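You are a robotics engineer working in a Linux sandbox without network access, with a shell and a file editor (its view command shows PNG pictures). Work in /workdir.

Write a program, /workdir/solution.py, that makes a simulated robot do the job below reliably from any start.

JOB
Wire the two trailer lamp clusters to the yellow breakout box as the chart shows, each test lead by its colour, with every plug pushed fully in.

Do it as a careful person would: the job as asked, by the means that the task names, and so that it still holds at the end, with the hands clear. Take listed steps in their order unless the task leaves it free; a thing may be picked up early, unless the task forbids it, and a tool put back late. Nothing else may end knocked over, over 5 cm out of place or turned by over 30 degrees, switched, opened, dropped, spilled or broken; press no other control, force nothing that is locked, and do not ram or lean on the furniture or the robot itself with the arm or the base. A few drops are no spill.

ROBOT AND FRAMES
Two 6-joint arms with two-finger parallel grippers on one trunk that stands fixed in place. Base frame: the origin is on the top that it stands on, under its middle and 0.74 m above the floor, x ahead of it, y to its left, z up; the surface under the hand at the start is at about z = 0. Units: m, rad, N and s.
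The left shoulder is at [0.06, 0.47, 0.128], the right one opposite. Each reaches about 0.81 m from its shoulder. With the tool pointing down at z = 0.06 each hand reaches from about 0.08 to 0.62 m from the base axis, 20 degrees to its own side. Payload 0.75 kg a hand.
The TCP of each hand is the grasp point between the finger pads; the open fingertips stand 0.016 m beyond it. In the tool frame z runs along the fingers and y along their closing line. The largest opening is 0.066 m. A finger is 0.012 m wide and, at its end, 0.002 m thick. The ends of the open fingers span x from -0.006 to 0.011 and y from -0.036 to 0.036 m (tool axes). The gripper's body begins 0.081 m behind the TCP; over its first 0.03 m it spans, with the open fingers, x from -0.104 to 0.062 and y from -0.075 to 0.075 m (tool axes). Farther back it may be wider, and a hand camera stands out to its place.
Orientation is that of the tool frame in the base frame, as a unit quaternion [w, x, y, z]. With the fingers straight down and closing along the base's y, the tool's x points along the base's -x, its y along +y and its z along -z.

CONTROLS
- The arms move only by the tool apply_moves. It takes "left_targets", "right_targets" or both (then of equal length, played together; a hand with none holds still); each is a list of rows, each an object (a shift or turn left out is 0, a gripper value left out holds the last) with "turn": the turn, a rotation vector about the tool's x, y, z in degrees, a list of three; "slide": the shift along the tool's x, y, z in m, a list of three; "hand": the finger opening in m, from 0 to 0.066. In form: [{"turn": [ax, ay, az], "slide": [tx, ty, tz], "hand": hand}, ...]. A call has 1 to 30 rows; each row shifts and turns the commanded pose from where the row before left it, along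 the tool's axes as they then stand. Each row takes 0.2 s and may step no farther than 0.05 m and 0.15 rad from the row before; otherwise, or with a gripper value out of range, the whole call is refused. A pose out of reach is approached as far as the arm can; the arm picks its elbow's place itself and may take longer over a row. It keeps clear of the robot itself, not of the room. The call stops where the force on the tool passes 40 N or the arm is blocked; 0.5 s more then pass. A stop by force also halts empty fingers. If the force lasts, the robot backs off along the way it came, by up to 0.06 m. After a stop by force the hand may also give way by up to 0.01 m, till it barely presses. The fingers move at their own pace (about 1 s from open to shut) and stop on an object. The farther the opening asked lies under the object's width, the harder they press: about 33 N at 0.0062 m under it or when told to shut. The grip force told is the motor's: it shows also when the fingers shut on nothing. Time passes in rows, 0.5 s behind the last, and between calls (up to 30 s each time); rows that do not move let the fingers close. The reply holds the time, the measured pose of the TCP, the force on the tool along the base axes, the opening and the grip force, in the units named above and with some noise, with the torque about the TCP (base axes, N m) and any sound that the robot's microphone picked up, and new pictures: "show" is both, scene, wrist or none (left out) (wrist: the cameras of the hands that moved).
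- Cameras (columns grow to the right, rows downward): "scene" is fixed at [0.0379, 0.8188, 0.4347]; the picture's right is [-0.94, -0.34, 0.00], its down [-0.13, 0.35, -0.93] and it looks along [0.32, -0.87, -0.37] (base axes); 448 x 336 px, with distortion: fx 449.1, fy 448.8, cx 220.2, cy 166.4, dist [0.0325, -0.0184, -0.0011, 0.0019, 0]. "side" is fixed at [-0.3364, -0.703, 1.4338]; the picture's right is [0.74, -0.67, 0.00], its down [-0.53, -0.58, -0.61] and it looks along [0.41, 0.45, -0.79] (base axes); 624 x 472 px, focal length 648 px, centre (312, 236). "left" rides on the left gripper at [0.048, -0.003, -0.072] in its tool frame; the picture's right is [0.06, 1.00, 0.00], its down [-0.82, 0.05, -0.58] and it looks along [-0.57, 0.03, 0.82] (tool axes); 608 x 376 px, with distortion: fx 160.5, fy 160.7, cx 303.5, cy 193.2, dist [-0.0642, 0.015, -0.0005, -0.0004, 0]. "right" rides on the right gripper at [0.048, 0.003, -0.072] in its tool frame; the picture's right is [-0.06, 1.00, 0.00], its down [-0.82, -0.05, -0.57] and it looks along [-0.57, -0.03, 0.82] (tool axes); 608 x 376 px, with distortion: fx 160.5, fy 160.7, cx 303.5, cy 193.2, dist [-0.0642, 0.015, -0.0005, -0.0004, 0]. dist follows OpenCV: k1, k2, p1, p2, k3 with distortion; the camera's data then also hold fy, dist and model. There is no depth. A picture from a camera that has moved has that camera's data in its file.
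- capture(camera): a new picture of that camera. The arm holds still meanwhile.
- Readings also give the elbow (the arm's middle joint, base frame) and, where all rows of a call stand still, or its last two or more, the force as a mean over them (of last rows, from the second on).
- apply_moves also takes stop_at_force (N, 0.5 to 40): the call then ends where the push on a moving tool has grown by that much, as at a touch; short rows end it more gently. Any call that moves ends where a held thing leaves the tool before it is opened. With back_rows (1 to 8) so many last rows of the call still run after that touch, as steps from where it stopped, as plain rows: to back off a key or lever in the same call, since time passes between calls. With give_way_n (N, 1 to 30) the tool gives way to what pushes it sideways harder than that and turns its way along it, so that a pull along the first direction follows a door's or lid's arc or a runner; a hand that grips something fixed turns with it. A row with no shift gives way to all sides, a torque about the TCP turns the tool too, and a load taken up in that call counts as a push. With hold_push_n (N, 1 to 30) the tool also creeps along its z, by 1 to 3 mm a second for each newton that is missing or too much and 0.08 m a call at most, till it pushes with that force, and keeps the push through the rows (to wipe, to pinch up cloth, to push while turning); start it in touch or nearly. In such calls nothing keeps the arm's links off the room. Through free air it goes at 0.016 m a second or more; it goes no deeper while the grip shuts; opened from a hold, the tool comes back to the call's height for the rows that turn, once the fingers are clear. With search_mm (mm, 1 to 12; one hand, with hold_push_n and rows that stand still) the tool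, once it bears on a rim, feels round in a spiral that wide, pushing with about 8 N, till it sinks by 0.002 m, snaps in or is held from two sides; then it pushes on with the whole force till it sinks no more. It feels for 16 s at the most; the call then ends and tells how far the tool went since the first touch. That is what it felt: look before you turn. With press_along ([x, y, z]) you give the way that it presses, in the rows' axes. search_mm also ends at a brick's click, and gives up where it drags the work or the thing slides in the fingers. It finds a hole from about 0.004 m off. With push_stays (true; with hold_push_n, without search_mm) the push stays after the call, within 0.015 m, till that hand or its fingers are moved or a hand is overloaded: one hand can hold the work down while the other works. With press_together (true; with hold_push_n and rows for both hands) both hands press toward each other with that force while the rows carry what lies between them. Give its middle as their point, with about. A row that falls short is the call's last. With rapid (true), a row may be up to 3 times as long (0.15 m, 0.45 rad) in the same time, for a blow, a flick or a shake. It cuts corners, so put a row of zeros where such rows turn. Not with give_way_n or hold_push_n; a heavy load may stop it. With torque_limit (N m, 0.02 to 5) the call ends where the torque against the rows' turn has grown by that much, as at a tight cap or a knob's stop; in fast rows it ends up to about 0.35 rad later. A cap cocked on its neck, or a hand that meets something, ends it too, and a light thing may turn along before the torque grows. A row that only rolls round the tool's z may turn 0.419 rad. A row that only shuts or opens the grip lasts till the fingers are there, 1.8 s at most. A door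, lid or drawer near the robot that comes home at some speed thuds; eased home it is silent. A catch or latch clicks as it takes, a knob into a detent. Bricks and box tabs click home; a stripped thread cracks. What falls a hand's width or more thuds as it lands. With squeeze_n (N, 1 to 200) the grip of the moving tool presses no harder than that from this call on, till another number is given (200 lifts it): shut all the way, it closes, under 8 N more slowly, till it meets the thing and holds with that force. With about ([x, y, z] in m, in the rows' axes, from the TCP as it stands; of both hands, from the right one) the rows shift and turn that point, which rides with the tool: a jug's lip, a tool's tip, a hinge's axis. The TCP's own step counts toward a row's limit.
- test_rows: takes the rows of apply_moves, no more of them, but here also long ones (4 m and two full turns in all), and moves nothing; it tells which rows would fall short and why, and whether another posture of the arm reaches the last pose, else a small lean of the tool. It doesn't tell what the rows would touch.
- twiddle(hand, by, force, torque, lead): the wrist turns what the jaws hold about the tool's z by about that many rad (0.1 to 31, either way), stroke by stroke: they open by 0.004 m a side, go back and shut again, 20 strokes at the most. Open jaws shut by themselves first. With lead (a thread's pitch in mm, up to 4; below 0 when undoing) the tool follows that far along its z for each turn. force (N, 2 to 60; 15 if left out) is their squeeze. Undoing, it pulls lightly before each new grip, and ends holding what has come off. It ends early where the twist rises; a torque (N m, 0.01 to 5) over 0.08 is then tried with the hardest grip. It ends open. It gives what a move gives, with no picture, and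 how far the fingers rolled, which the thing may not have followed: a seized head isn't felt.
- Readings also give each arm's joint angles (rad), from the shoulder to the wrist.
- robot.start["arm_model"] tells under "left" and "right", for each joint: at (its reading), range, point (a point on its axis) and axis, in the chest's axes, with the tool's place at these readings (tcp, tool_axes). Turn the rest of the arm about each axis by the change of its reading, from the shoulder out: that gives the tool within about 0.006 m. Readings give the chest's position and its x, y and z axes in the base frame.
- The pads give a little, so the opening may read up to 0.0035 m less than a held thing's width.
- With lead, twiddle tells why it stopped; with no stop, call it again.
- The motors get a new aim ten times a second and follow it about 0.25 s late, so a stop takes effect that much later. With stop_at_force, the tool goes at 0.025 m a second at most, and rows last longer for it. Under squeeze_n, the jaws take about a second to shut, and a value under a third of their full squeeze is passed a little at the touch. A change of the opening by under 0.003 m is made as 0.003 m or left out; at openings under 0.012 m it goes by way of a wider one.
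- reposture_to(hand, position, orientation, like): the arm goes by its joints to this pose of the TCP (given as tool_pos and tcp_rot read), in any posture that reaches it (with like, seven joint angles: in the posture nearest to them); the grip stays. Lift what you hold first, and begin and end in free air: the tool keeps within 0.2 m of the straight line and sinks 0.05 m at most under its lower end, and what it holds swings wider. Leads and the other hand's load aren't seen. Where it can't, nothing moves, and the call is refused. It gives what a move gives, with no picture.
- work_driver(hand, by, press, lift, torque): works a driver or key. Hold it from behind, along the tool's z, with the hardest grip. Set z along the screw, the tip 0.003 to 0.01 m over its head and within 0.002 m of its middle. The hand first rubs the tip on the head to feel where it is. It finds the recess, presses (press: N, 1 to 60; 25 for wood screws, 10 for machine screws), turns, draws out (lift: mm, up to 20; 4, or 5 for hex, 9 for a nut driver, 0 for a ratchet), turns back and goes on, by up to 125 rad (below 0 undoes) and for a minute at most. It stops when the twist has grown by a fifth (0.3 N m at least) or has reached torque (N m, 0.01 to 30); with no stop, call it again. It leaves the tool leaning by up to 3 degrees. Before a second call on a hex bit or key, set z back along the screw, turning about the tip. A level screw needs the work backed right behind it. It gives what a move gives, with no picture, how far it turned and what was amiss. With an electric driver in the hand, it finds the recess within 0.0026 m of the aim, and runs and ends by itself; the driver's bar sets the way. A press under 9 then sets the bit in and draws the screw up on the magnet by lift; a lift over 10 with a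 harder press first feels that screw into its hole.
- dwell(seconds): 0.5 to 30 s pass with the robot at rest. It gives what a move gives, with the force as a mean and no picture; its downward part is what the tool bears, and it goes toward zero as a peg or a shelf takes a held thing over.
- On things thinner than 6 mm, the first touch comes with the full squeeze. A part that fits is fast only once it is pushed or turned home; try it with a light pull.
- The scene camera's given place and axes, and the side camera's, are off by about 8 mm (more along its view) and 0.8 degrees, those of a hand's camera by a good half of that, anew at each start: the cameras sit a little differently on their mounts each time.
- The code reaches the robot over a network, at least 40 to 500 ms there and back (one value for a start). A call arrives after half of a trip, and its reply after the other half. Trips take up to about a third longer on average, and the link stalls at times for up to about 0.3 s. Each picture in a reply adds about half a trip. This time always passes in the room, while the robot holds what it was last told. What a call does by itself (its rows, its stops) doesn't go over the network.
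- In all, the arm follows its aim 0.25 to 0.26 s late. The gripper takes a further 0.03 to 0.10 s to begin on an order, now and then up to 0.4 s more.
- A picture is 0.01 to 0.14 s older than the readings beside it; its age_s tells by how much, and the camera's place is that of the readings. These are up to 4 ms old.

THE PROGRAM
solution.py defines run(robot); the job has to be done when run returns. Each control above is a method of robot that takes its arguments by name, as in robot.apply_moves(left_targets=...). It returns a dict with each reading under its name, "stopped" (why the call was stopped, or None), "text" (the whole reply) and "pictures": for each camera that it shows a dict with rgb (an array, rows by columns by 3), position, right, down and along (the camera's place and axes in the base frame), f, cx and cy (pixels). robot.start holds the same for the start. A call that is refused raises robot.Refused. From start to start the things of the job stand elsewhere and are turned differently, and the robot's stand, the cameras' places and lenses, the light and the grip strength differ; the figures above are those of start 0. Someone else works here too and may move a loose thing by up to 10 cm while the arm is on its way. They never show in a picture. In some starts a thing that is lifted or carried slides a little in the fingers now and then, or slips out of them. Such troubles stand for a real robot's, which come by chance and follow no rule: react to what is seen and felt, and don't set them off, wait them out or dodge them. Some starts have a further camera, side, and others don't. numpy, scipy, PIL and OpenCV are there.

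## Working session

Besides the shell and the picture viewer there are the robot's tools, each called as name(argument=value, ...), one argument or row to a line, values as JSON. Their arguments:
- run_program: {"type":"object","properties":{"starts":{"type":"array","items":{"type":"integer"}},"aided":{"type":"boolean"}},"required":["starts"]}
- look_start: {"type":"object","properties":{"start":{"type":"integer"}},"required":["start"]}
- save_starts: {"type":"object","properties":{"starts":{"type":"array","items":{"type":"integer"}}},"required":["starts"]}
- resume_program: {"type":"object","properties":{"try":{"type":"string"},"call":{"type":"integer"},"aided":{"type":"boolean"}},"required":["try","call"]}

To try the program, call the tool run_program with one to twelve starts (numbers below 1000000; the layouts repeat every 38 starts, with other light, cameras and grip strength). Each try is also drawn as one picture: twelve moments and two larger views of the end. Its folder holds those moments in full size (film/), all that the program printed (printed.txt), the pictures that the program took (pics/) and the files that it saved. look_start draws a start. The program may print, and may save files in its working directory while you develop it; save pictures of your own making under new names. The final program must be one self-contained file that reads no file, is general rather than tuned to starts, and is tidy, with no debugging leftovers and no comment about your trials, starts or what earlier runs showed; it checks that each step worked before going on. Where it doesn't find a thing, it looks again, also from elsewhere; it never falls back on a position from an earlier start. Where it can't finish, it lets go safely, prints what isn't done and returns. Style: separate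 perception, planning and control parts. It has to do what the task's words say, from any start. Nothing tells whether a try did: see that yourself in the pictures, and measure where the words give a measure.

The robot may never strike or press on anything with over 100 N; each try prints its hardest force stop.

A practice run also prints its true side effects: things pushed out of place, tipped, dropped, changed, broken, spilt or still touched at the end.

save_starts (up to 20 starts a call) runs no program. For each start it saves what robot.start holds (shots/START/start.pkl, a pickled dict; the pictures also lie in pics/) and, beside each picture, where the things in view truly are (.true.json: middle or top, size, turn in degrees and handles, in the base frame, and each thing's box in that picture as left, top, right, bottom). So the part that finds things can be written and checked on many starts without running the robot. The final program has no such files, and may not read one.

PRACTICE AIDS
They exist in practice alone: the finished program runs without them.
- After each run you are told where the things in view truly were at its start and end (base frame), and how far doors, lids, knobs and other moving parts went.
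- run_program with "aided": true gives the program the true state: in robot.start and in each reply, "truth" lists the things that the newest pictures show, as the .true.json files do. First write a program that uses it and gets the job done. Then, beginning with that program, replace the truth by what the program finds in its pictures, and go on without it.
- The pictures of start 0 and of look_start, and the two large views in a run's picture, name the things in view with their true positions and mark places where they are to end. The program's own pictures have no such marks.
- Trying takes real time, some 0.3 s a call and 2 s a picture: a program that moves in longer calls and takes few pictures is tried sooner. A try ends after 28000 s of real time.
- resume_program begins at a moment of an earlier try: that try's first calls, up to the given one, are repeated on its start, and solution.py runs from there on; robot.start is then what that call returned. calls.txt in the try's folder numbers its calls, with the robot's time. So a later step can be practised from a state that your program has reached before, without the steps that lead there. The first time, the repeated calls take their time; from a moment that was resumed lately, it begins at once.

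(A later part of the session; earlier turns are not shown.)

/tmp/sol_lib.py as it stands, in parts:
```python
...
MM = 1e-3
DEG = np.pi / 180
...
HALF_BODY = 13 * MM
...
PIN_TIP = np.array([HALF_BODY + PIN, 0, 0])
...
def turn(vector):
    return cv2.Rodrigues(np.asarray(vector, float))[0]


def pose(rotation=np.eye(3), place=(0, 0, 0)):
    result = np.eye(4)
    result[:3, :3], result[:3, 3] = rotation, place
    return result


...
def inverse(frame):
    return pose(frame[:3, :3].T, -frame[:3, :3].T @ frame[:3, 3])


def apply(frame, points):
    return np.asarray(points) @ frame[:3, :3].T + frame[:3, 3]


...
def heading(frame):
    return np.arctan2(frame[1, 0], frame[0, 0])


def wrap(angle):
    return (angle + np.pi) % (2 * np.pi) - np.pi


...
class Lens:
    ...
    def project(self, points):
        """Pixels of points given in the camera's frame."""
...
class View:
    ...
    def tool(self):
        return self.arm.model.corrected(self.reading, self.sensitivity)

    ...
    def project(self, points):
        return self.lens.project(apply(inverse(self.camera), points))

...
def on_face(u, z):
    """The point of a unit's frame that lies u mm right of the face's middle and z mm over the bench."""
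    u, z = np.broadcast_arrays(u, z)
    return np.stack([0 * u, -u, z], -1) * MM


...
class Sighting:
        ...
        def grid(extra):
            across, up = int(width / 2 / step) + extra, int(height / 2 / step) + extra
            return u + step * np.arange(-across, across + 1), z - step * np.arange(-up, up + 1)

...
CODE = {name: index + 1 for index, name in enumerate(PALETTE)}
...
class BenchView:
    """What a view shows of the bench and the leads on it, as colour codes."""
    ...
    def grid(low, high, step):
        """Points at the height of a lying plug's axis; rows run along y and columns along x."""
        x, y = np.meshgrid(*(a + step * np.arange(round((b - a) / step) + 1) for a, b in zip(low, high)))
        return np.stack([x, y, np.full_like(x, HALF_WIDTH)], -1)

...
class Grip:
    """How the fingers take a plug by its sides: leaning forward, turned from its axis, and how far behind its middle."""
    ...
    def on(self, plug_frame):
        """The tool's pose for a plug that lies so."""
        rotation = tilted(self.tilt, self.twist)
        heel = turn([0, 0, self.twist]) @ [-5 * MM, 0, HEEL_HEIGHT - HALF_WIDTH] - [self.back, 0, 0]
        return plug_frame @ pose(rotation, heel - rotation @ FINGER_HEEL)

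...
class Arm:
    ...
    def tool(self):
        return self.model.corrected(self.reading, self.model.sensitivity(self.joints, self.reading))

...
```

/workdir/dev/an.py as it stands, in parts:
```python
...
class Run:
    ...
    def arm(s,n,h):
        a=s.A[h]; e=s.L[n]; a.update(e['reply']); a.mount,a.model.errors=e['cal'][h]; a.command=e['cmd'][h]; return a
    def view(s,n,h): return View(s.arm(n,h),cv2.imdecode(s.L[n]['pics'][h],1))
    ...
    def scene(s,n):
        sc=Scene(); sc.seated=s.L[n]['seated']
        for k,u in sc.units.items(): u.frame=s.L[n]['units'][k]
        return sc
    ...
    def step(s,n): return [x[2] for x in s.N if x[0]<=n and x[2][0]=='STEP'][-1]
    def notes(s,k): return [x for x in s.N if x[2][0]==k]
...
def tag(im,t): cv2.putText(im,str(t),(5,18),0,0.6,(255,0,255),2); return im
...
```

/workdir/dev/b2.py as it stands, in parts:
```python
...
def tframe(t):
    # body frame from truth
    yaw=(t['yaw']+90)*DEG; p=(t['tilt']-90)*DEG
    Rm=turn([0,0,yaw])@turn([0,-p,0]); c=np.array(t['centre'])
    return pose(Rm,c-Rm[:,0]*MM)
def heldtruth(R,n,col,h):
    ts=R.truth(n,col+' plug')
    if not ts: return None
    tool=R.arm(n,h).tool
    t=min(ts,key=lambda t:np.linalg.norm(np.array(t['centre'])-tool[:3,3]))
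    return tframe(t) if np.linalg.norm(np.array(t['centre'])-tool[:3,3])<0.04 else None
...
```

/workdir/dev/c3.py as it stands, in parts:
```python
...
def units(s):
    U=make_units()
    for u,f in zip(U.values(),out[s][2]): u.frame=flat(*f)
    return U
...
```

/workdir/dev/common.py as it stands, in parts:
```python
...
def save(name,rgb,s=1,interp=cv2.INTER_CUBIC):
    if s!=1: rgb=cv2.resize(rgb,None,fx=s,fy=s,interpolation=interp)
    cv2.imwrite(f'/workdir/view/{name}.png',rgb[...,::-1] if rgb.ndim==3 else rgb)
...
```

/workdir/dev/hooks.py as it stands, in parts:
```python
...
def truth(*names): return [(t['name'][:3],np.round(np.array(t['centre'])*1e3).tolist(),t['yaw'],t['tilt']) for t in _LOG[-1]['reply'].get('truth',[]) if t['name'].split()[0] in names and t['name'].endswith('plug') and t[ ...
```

```bash
cd /workdir/dev; cat > b10.py <<'E'
from b2 import *
AIMS=np.array([(0, 0), (0, 0), (0, 2), (0, -2), (2, 0), (-2, 0)])
rows=[]
for name in sys.argv[1:]:
    R=Run(name); seats={}
    for n,t,w in R.notes('push'):
        st=R.step(n)
        if w[-1]=='SNAP':
            f=heldtruth(R,n+2,st[1],st[2])
            if f is not None:
                if abs(wrap(heading(f)))>1.5: f=f@pose(turn([0,0,np.pi]))@pose(place=[-2*MM,0,0])
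                seats[st[3]]=f
    last=None
    for (n,t,w) in R.notes('aim'):
        st=R.step(n); k=k+1 if st is last else 0; last=st
        if st[3] not in seats: continue
        f=heldtruth(R,n,st[1],st[2])
        if f is None: continue
        if abs(wrap(heading(f)))>1.5:
            t_=min(R.truth(n,st[1]+' plug'),key=lambda t:np.linalg.norm(np.array(t['centre'])-f[:3,3]))
            f=tframe(dict(t_,yaw=t_['yaw']+180,tilt=t_['tilt']))
        e=apply(inverse(seats[st[3]]@pose(place=[HALF_BODY,0,0]))@f,PIN_TIP)/MM
        est=np.array([-w[1],w[2][1]+AIMS[k][0],w[2][2]+AIMS[k][1]+0.15*w[1]])
        near=[x for x in R.notes('near') if x[0]<n][-1][2]; hold=[x for x in R.notes('hold') if x[0]<n][-1][2]
        if abs(e[0])>6 or abs(e[1])>5: continue
        print(name[-2:],n,st[1][:3],st[2][0],st[3][1].ljust(4),'pitch %3.0f'%(np.arcsin(f[2,0])/DEG),'err',e-est,'near',near[1],near[2],'hold',hold[2])
        rows.append(np.r_[e-est,near[2],hold[2],near[1],np.arcsin(f[2,0])/DEG])
X=np.array(rows); print('mean',X.mean(0)); print('sd',X.std(0)); m=X[:,8]>0
np.set_printoptions(precision=2)
print('with near',X[m,:3].mean(0),X[m,:3].std(0),'without',(X[m,:3]-X[m,3:6]).mean(0),(X[m,:3]-X[m,3:6]).std(0),'none',X[~m,:3].mean(0),X[~m,:3].std(0))
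print(np.corrcoef(X.T)[:3])
E
python b10.py 029_start9 029_start20 029_start2
```

```text
t9 33 yel l L    pitch   1 err [ 3.   0.4 -2.3] near 0 [0. 0. 0.] hold [-5.   0.2]
t9 52 yel l L    pitch   1 err [ 2.  -0.2 -1.5] near 0 [0. 0. 0.] hold [-4.3 -0.6]
t9 100 yel l TURN pitch   1 err [ 3.  -0.7 -1.4] near 1 [-0.  -0.3  0.2] hold [-4.2 -1. ]
t9 145 yel l TURN pitch  -1 err [ 2.5 -0.1 -1.8] near 1 [0.1 0.3 0.1] hold [-2.8 -2.9]
t9 181 yel l L    pitch   0 err [ 2.5  1.  -1.3] near 0 [0. 0. 0.] hold [-6.3 -3.2]
t9 827 blu l 54G  pitch   1 err [ 1.   0.4 -0.8] near 0 [0. 0. 0.] hold [-1.3  0.9]
t9 923 red l 54   pitch   1 err [ 3.7  0.2 -3.7] near 0 [0. 0. 0.] hold [0.3 0.1]
t9 966 red l 54   pitch   1 err [ 3.1 -0.5 -1.7] near 0 [0. 0. 0.] hold [-6.1 -4.2]
t9 1018 red r STOP pitch  -1 err [ 2.2 -1.8 -2.8] near 0 [0. 0. 0.] hold [-0.4 -4.9]
t9 1057 red l 54   pitch   1 err [ 4.   0.4 -2.1] near 0 [0. 0. 0.] hold [-4.8 -0.8]
t9 1104 red l 54   pitch  -2 err [ 1.5  0.2 -1.6] near 0 [0. 0. 0.] hold [-3.3 -1.7]
t9 1122 red l 54   pitch  -2 err [ 2.  -0.2 -1.7] near 0 [0. 0. 0.] hold [-3.8 -1.3]
t9 1170 bro l 58R  pitch   0 err [ 1.  -0.   0.7] near 0 [0. 0. 0.] hold [-1.5 -1.1]
t9 1281 blu l FOG  pitch   3 err [ 3.9 -0.2  0.5] near 0 [0. 0. 0.] hold [-5.4  0.5]
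20 161 bro l 58R  pitch   1 err [ 3.5  1.7 -0.3] near 1 [0.  2.1 1.1] hold [-3.  -0.2]
20 214 bro r TAIL pitch   2 err [ 5.5 -1.2  2. ] near 0 [0. 0. 0.] hold [ 3.7 -1.9]
20 290 bla l 58L  pitch   1 err [ 3.5  0.5 -1.2] near 2 [ 0.1 -0.2  0.2] hold [-1.1  0.8]
20 332 bla l TAIL pitch   0 err [-0.7 -0.4  1.3] near 2 [ 0.1 -0.4  0.8] hold [ 1.1 -1.2]
20 396 yel l L    pitch   0 err [ 1.  -0.4 -0.7] near 1 [ 0.1 -0.4  1.1] hold [-6.2  1. ]
20 439 yel l TURN pitch   0 err [ 2.  -0.1 -2.3] near 1 [0.1 0.5 1. ] hold [-2.9  0.2]
20 459 yel l TURN pitch   0 err [ 3.3  0.  -2.2] near 2 [0.  1.1 1.2] hold [-2.1 -1.2]
20 479 yel l TURN pitch   5 err [ 4.2  0.1 -0.5] near 2 [0.1 0.9 1.7] hold [-4.7  1.1]
20 594 blu r 54G  pitch   3 err [ 4.  -0.7  0. ] near 1 [-0.1  0.2 -1.1] hold [-4.1 -1.2]
20 643 blu l FOG  pitch   2 err [ 4.   0.5 -0.9] near 0 [0. 0. 0.] hold [-7.  -1.5]
20 665 blu l FOG  pitch   1 err [ 3.3  0.4 -0.9] near 0 [0. 0. 0.] hold [-7.  -1.5]
20 706 red r STOP pitch   1 err [ 1.9 -0.8 -0.9] near 3 [-1.1  0.8 -1.1] hold [ 0.8 -1.4]
t2 38 bla l 58L  pitch   0 err [ 3.  -0.4 -0.9] near 0 [0. 0. 0.] hold [-0.8  0.4]
t2 58 bla l 58L  pitch   0 err [ 3.   0.6 -0.5] near 0 [0. 0. 0.] hold [-0.8  0.4]
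t2 97 bla l TAIL pitch   0 err [ 3.5 -0.1 -1.2] near 2 [ 0.1 -0.9  1.2] hold [-0.9 -0.3]
t2 293 yel l L    pitch   0 err [ 2.   0.8 -3.2] near 0 [0. 0. 0.] hold [-6.1  2.8]
t2 313 yel l L    pitch   0 err [ 2.   1.4 -2.9] near 0 [0. 0. 0.] hold [-6.   2.6]
t2 333 yel l L    pitch   1 err [ 1.   1.8 -3. ] near 0 [0. 0. 0.] hold [-6.   2.6]
t2 757 bro l 58R  pitch   0 err [-1.5  0.5  1.9] near 0 [0. 0. 0.] hold [-1.6 -0.5]
t2 1291 red r STOP pitch   1 err [ 4.  -0.1 -0.5] near 2 [0.  0.8 0.9] hold [-3.1  0.8]
mean [ 2.6  0.1 -1.1 -0.   0.1  0.2 -3.1 -0.5  0.6  0.6]
sd [1.4 0.7 1.3 0.2 0.5 0.6 2.6 1.7 0.9 1.3]
with near [ 2.74 -0.08 -0.89] [1.35 0.62 0.95] without [ 2.78 -0.42 -1.44] [1.35 0.66 1.31] none [ 2.48  0.19 -1.28] [1.44 0.78 1.51]
[[ 1.   -0.15 -0.09  0.06  0.23  0.05 -0.04 -0.09  0.07  0.51]
 [-0.15  1.   -0.24  0.2   0.23  0.13 -0.44  0.56 -0.2  -0.01]
 [-0.09 -0.24  1.   -0.01  0.01  0.04  0.36 -0.13  0.16  0.28]]
```

```bash
cd /workdir/dev; cat > b11.py <<'E'
from b2 import *
o=[]
for name,ns in (('029_start9',[29,819+4,1053]),('029_start2',[289,537]),('029_start20',[67,209,432,639])):
    R=Run(name)
    for n in ns:
        n=min((x[0] for x in R.notes('near')),key=lambda k:abs(k-n)); st=R.step(n); h=st[2]
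        v=R.view(n,h); u=R.scene(n).units[st[3][0]]
        im=cv2.resize(v.rgb,None,fx=3,fy=3,interpolation=cv2.INTER_CUBIC); im[cv2.resize(v.clear,None,fx=3,fy=3)==0]+=20
        for m,(a,z,_,_) in u.marks.items():
            p=v.project(apply(u.frame,on_face(a,z)))*3+1; cv2.circle(im,tuple(p.astype(int)),2,(0,255,255),-1)
        im=im[::-1,::-1][330:720,650:1170].copy(); o.append(tag(im,f'{n} {st[3][1]}'))
save('a',grid(o,3))
E
python b11.py
```

```text
(no output)
```

View /workdir/view/a.png

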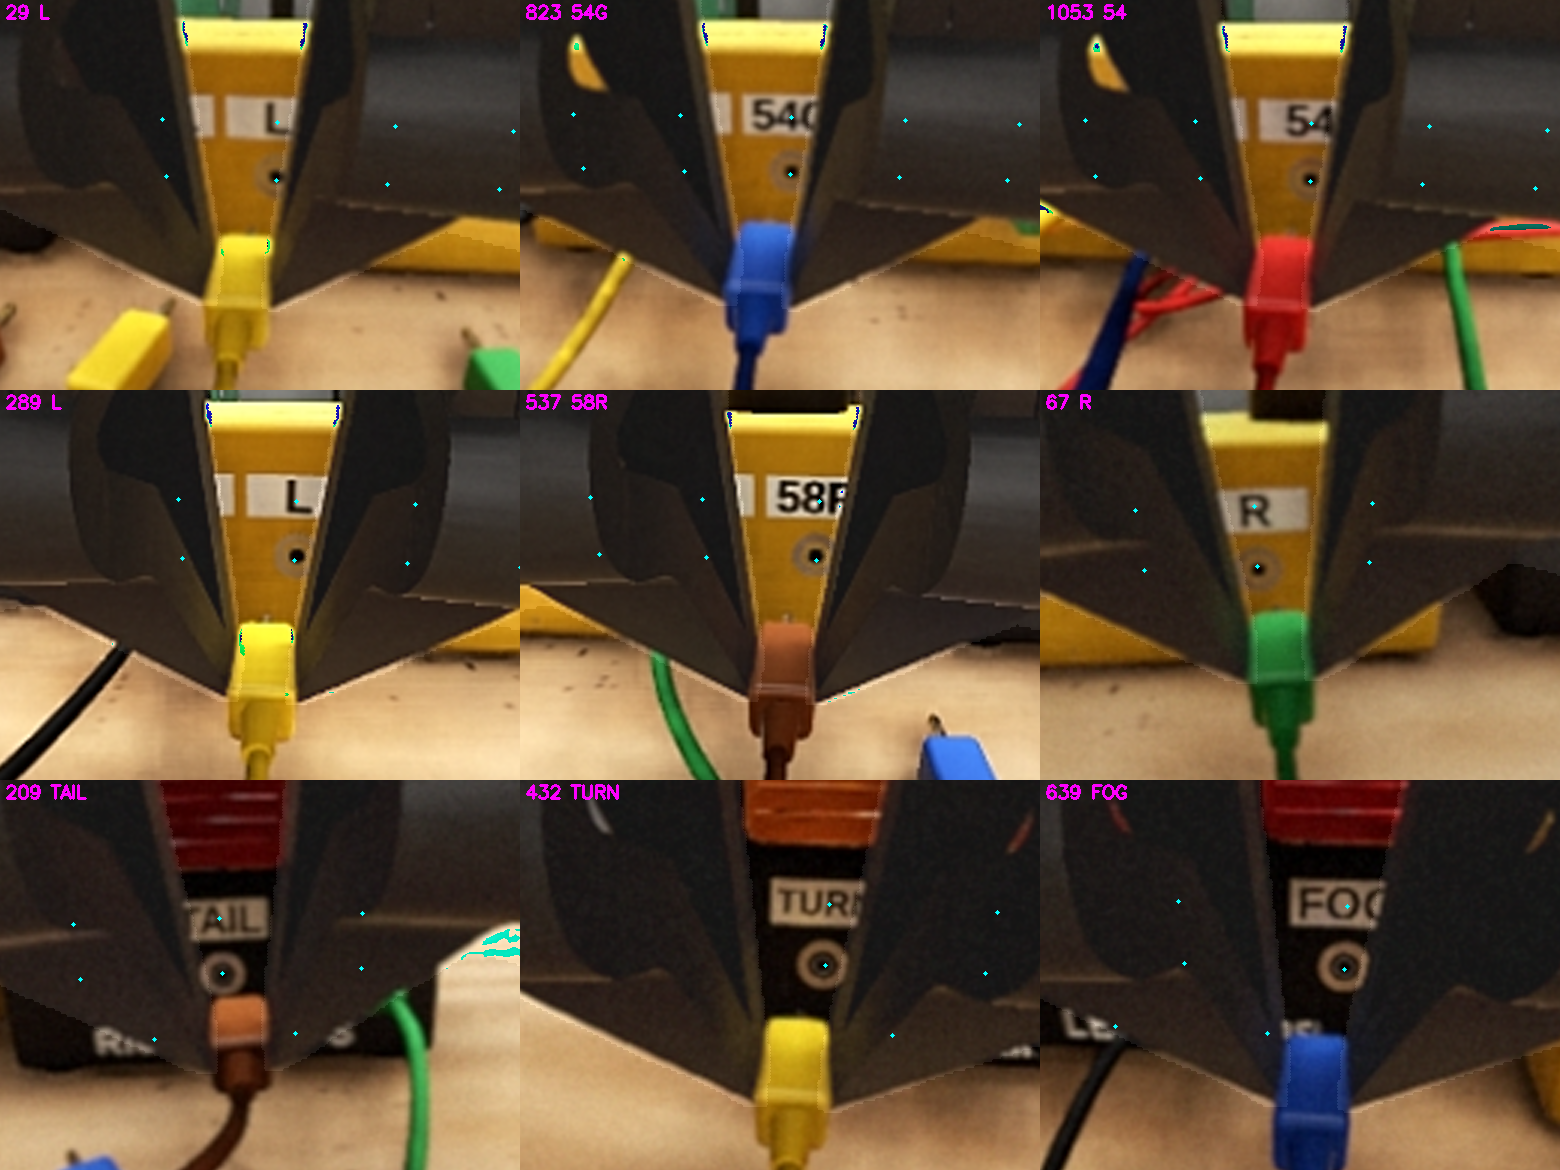

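```bash
cd /workdir/dev; cat > b12.py <<'E'
from b2 import *
o=[]
items=eval(sys.argv[1])
for name,ns in items:
    R=Run(name)
    for n in ns:
        st=R.step(n); h=st[2]; v=R.view(n,h)
        codes=BenchView(v,[]).all_codes
        im=cv2.resize(v.rgb,None,fx=4,fy=4,interpolation=cv2.INTER_CUBIC)
        m=cv2.resize((codes==CODE[st[1]]).astype(np.uint8),None,fx=4,fy=4,interpolation=cv2.INTER_NEAREST)
        cs,_=cv2.findContours(m,cv2.RETR_LIST,cv2.CHAIN_APPROX_NONE); cv2.drawContours(im,cs,-1,(0,255,255),1)
        im=im[::-1,::-1][620:1000,1070:1370].copy()
        f=heldtruth(R,n,st[1],h); p='' if f is None else 'p%.0f'%((np.arcsin(f[2,0])-np.arcsin((v.tool@inverse(Grip(st[6][0]*DEG,0,0).on(np.eye(4))))[2,0]))/DEG)
        hold=[x for x in R.notes('hold') if x[0]==n][0][2][2]
        o.append(tag(im,f'{n} {p} {hold}'))
save('a',grid(o,5))
E
python b12.py "[('029_start20',[253,254,280,281,364,736,771]),('029_start9',[229,230,64,110,1209,1292]),('029_start2',[262,403,867,903,1127,1035,25+4])]"
```

```text
(no output)
```

View /workdir/view/a.png

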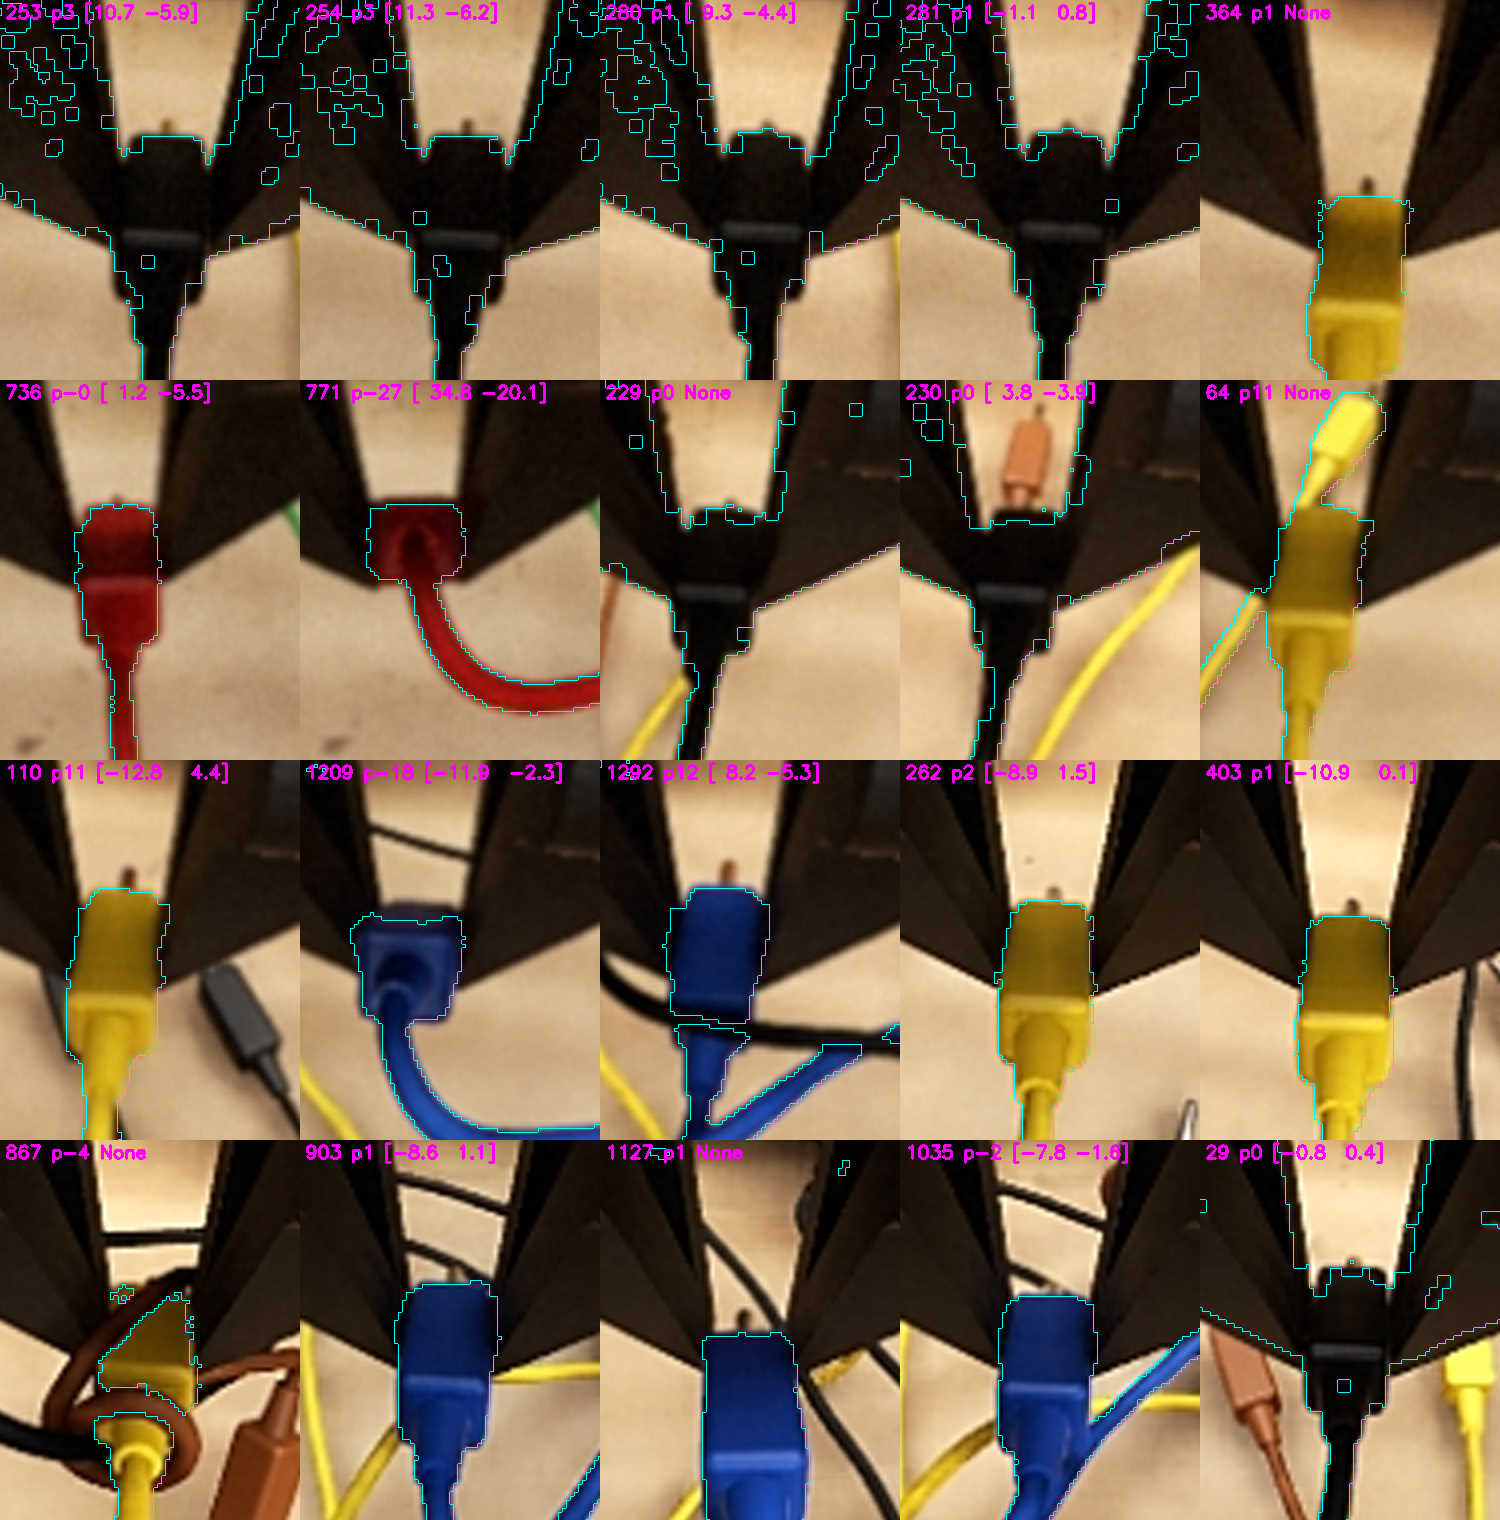

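```bash
cd /workdir/dev; cat > b13.py <<'E'
from b2 import *
for name in sys.argv[1:]:
    R=Run(name); rows=[]
    for n,t,w in R.notes('grip'):
        st=R.step(n); h=st[2]
        hs=[x for x in R.N if x[0]>n and x[2][0] in('hold','STEP')]
        if not hs or hs[0][2][0]!='hold' or hs[0][2][2] is None or st[1] in('green','black'): continue
        hold=hs[0][2][2]*MM+[2.7*MM,-1*MM]
        hv=[x for x in R.notes('hover') if x[0]<n][-1]; n0=[x for x in R.notes('STEP') if x[0]<n][-1][0]
        place=np.array(st[4])+sum(np.array(x[2][1][1])*MM for x in R.notes('hover') if n0<x[0]<n)
        ts=R.truth(hv[0],st[1]+' plug')
        if not ts: continue
        t0=min((tframe(t) for t in ts),key=lambda f:np.linalg.norm(f[:2,3]-place))
        f=heldtruth(R,n,st[1],h)
        if f is None or abs(hold[0])>0.012: continue
        held=inverse(Grip(st[6][0]*DEG,0,0).on(np.eye(4)))@pose(place=[hold[0],0,hold[1]])
        est=R.arm(n,h).tool@held
        rows.append((h,st[5],place*100,(place-t0[:2,3])/MM,(est-f)[:3,3]/MM,hold/MM,(f-t0)[:2,3]/MM,st[6][1]))
    for r in sorted(rows,key=lambda r:r[:2]): print(name[-2:],r[0][0],'hd %4.0f'%r[1],'at',r[2],'hover err',r[3],'tool err',r[4],'hold',r[5],'moved',r[6],'tw %.0f'%r[7])
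E
python b13.py 029_start2 029_start9 029_start20
```

```text
t2 l hd  -71 at [30.8  4.3] hover err [-2.7  0.1] tool err [-4.3  2.8  1.7] hold [-1.6  1.9] moved [ 0.5 -4.5] tw 0
t2 l hd  -69 at [29.4  6.9] hover err [-3.1  0.1] tool err [-6.9  3.9  3.6] hold [-8.2 -0.9] moved [0.7 1.8] tw 20
t2 l hd  -63 at [ 34.6 -11.1] hover err [-2.  -0.8] tool err [-0.4 -3.2 -4.6] hold [ 3.4 -4.9] moved [ 0.9 -2. ] tw 0
t2 l hd  -52 at [30.   7.8] hover err [-2.4 -1.8] tool err [-3.9 -0.2  0.5] hold [-3.5 -2.3] moved [1. 0.] tw 0
t2 l hd  -45 at [31.9  8.5] hover err [-5.3  1.3] tool err [-9.2  3.6  3.8] hold [-3.4  1.8] moved [-0.2 -0.3] tw 20
t2 l hd  -44 at [34.2  6.2] hover err [-4.8  1.8] tool err [-7.7  4.5  3.1] hold [-6.2  0.5] moved [0. 0.] tw 0
t2 l hd  -37 at [31.6 -8.2] hover err [-3.5  1.2] tool err [-6.7  2.6  1.7] hold [-5.1 -2.6] moved [-0.2  0.9] tw 0
t2 l hd  -29 at [22.9 -1.6] hover err [-1.6 -1. ] tool err [-9.8  2.5  4.3] hold [-6.1  3.7] moved [ 0.9 -2.3] tw 0
t2 l hd    0 at [ 37.7 -11.1] hover err [-3.  2.] tool err [-5.9  4.5  1.6] hold [-5.9  0.1] moved [-1.7  0.7] tw -40
t2 l hd    4 at [33.1 12.1] hover err [-7.  2.] tool err [-10.1   1.5   2.9] hold [-1.6  2.9] moved [-0.  1.] tw 0
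t2 l hd   16 at [25.  22.8] hover err [-9.5  0.3] tool err [-7.5  0.7 -0.3] hold [ 1.1 -1.5] moved [-1.   0.1] tw 0
t2 l hd   18 at [23.   2.1] hover err [-5.9  2.2] tool err [-8.3 -1.9  2.1] hold [-4.5 -2.1] moved [-0.2  1.3] tw 20
t2 l hd   20 at [28.5 23.6] hover err [-7.2  0.6] tool err [ 0.6  3.4 -5.6] hold [ 9.  -3.1] moved [1. 2.] tw 0
t2 l hd   40 at [34.2 25.6] hover err [-9.8 -0.6] tool err [-11.2  -0.5   1.4] hold [-0.8 -0. ] moved [ 1. -1.] tw 0
t2 l hd   48 at [20.2  1.7] hover err [-3.2  3.8] tool err [-9.5 -4.6  4.7] hold [-8.9  5.8] moved [-0.  2.] tw 0
t2 r hd   -6 at [ 32.8 -20.6] hover err [-4.5  2.4] tool err [-4.5  2.4  0.5] hold [-0.4 -0.2] moved [0. 1.] tw 0
t9 l hd -110 at [32.3 -7.4] hover err [ 4.7 -2.9] tool err [ 3.3  0.7 -5.7] hold [-9.2 -3.3] moved [2.8 4. ] tw 20
t9 l hd  -95 at [ 23.4 -12.5] hover err [2.9 0. ] tool err [3.3 0.4 1.2] hold [-2.1 -1.8] moved [1. 0.] tw 0
t9 l hd  -75 at [23.7 -8.8] hover err [ 3.8 -1.5] tool err [ 3.8 -1.  -0.6] hold [-0.6 -2.7] moved [ 0. -1.] tw 0
t9 l hd  -63 at [26.9 11.4] hover err [3.6 2.9] tool err [0.6 4.2 1.8] hold [-2.7 -0.5] moved [ 1.3 -0.8] tw 20
t9 l hd  -52 at [ 25.8 -15.6] hover err [4.1 0.7] tool err [3.1 2.1 1. ] hold [-3.4 -5.2] moved [ 1. -0.] tw 0
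t9 l hd  -49 at [ 27.1 -17.2] hover err [-0.1  5.3] tool err [-0.2  5.5  4.6] hold [ 3.  -0.9] moved [ 2.2 -3.8] tw 0
t9 l hd  -39 at [36.6 10. ] hover err [1.8 2.9] tool err [1.7 3.  0.7] hold [-3.6 -4.2] moved [-1.2 -1.3] tw 20
t9 l hd  -39 at [37.5 15. ] hover err [1.4 2.3] tool err [ 3.7  1.4 -0.3] hold [-0.1 -3.9] moved [-1. -1.] tw 0
t9 l hd  -30 at [ 33.1 -13.1] hover err [3.4 1.5] tool err [4.1 1.5 0.4] hold [ 1.4 -0.1] moved [0. 0.] tw 0
t9 l hd  -19 at [38.7  8.9] hover err [3.  2.2] tool err [1.5 3.5 1.6] hold [-2.3 -0.8] moved [ 0. -2.] tw 0
t9 l hd  -17 at [40.1 13.9] hover err [1.9 2.7] tool err [2.9 2.3 0.4] hold [-1.5 -2. ] moved [-1. -1.] tw 0
t9 l hd    1 at [39.4 22.8] hover err [1.5 3. ] tool err [2.6 2.9 0.1] hold [ 1.2 -2.1] moved [0. 0.] tw 0
t9 r hd  -45 at [ 22.3 -14.9] hover err [1.7 2.8] tool err [ 2.4  0.8 -1. ] hold [ 2.3 -5.9] moved [1. 0.] tw 0
t9 r hd  -35 at [ 29. -18.] hover err [1.8 1.4] tool err [ 2.2  2.3 -0.5] hold [ 3.5 -5.8] moved [ 1. -1.] tw 0
t9 r hd  -27 at [ 35.6 -14.4] hover err [1.4 1.5] tool err [ 2.8  2.1 -1.2] hold [ 1.7 -1.7] moved [ 0. -1.] tw 0
t9 r hd   -9 at [37.7 -9.3] hover err [1.9 2.5] tool err [ 1.8  2.9 -0.1] hold [ 0.8 -2.7] moved [1. 1.] tw 0
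20 l hd  -79 at [ 28.6 -12.2] hover err [9.2 2. ] tool err [10.   3.3  1.7] hold [-4.3 -2.5] moved [-2.  1.] tw 0
20 l hd  -14 at [37.6 13.7] hover err [5.  2.7] tool err [4.9 4.5 1.4] hold [-0.2 -0.8] moved [-0. -1.] tw 0
20 l hd   -5 at [39.6 24.2] hover err [5.5 3.9] tool err [5.7 4.6 0.3] hold [-0.3 -1.2] moved [ 0. -1.] tw 0
20 l hd    4 at [35.9  9. ] hover err [4.5 3.1] tool err [ 5.   3.3 -0. ] hold [-3.5 -0. ] moved [ 1. -0.] tw 0
20 r hd  -79 at [ 33.6 -20.1] hover err [ 1.7 -0.5] tool err [ 2.4 -4.3 -2.4] hold [ 3.9 -6.5] moved [0. 0.] tw 0
20 r hd    4 at [ 32.8 -14.2] hover err [4. 4.] tool err [ 4.7  3.4 -0.4] hold [-1.4 -2.2] moved [-1.  2.] tw 0
20 r hd   24 at [39.1 16.4] hover err [-1.9  5.1] tool err [-1.3  3.4 -0.6] hold [ 6.4 -2.9] moved [2.5 7.5] tw 40
20 r hd   25 at [ 33.4 -23.2] hover err [3.4 3.9] tool err [ 5.9  5.5 -1.6] hold [ 3.5 -2.4] moved [-0. -1.] tw 0
```

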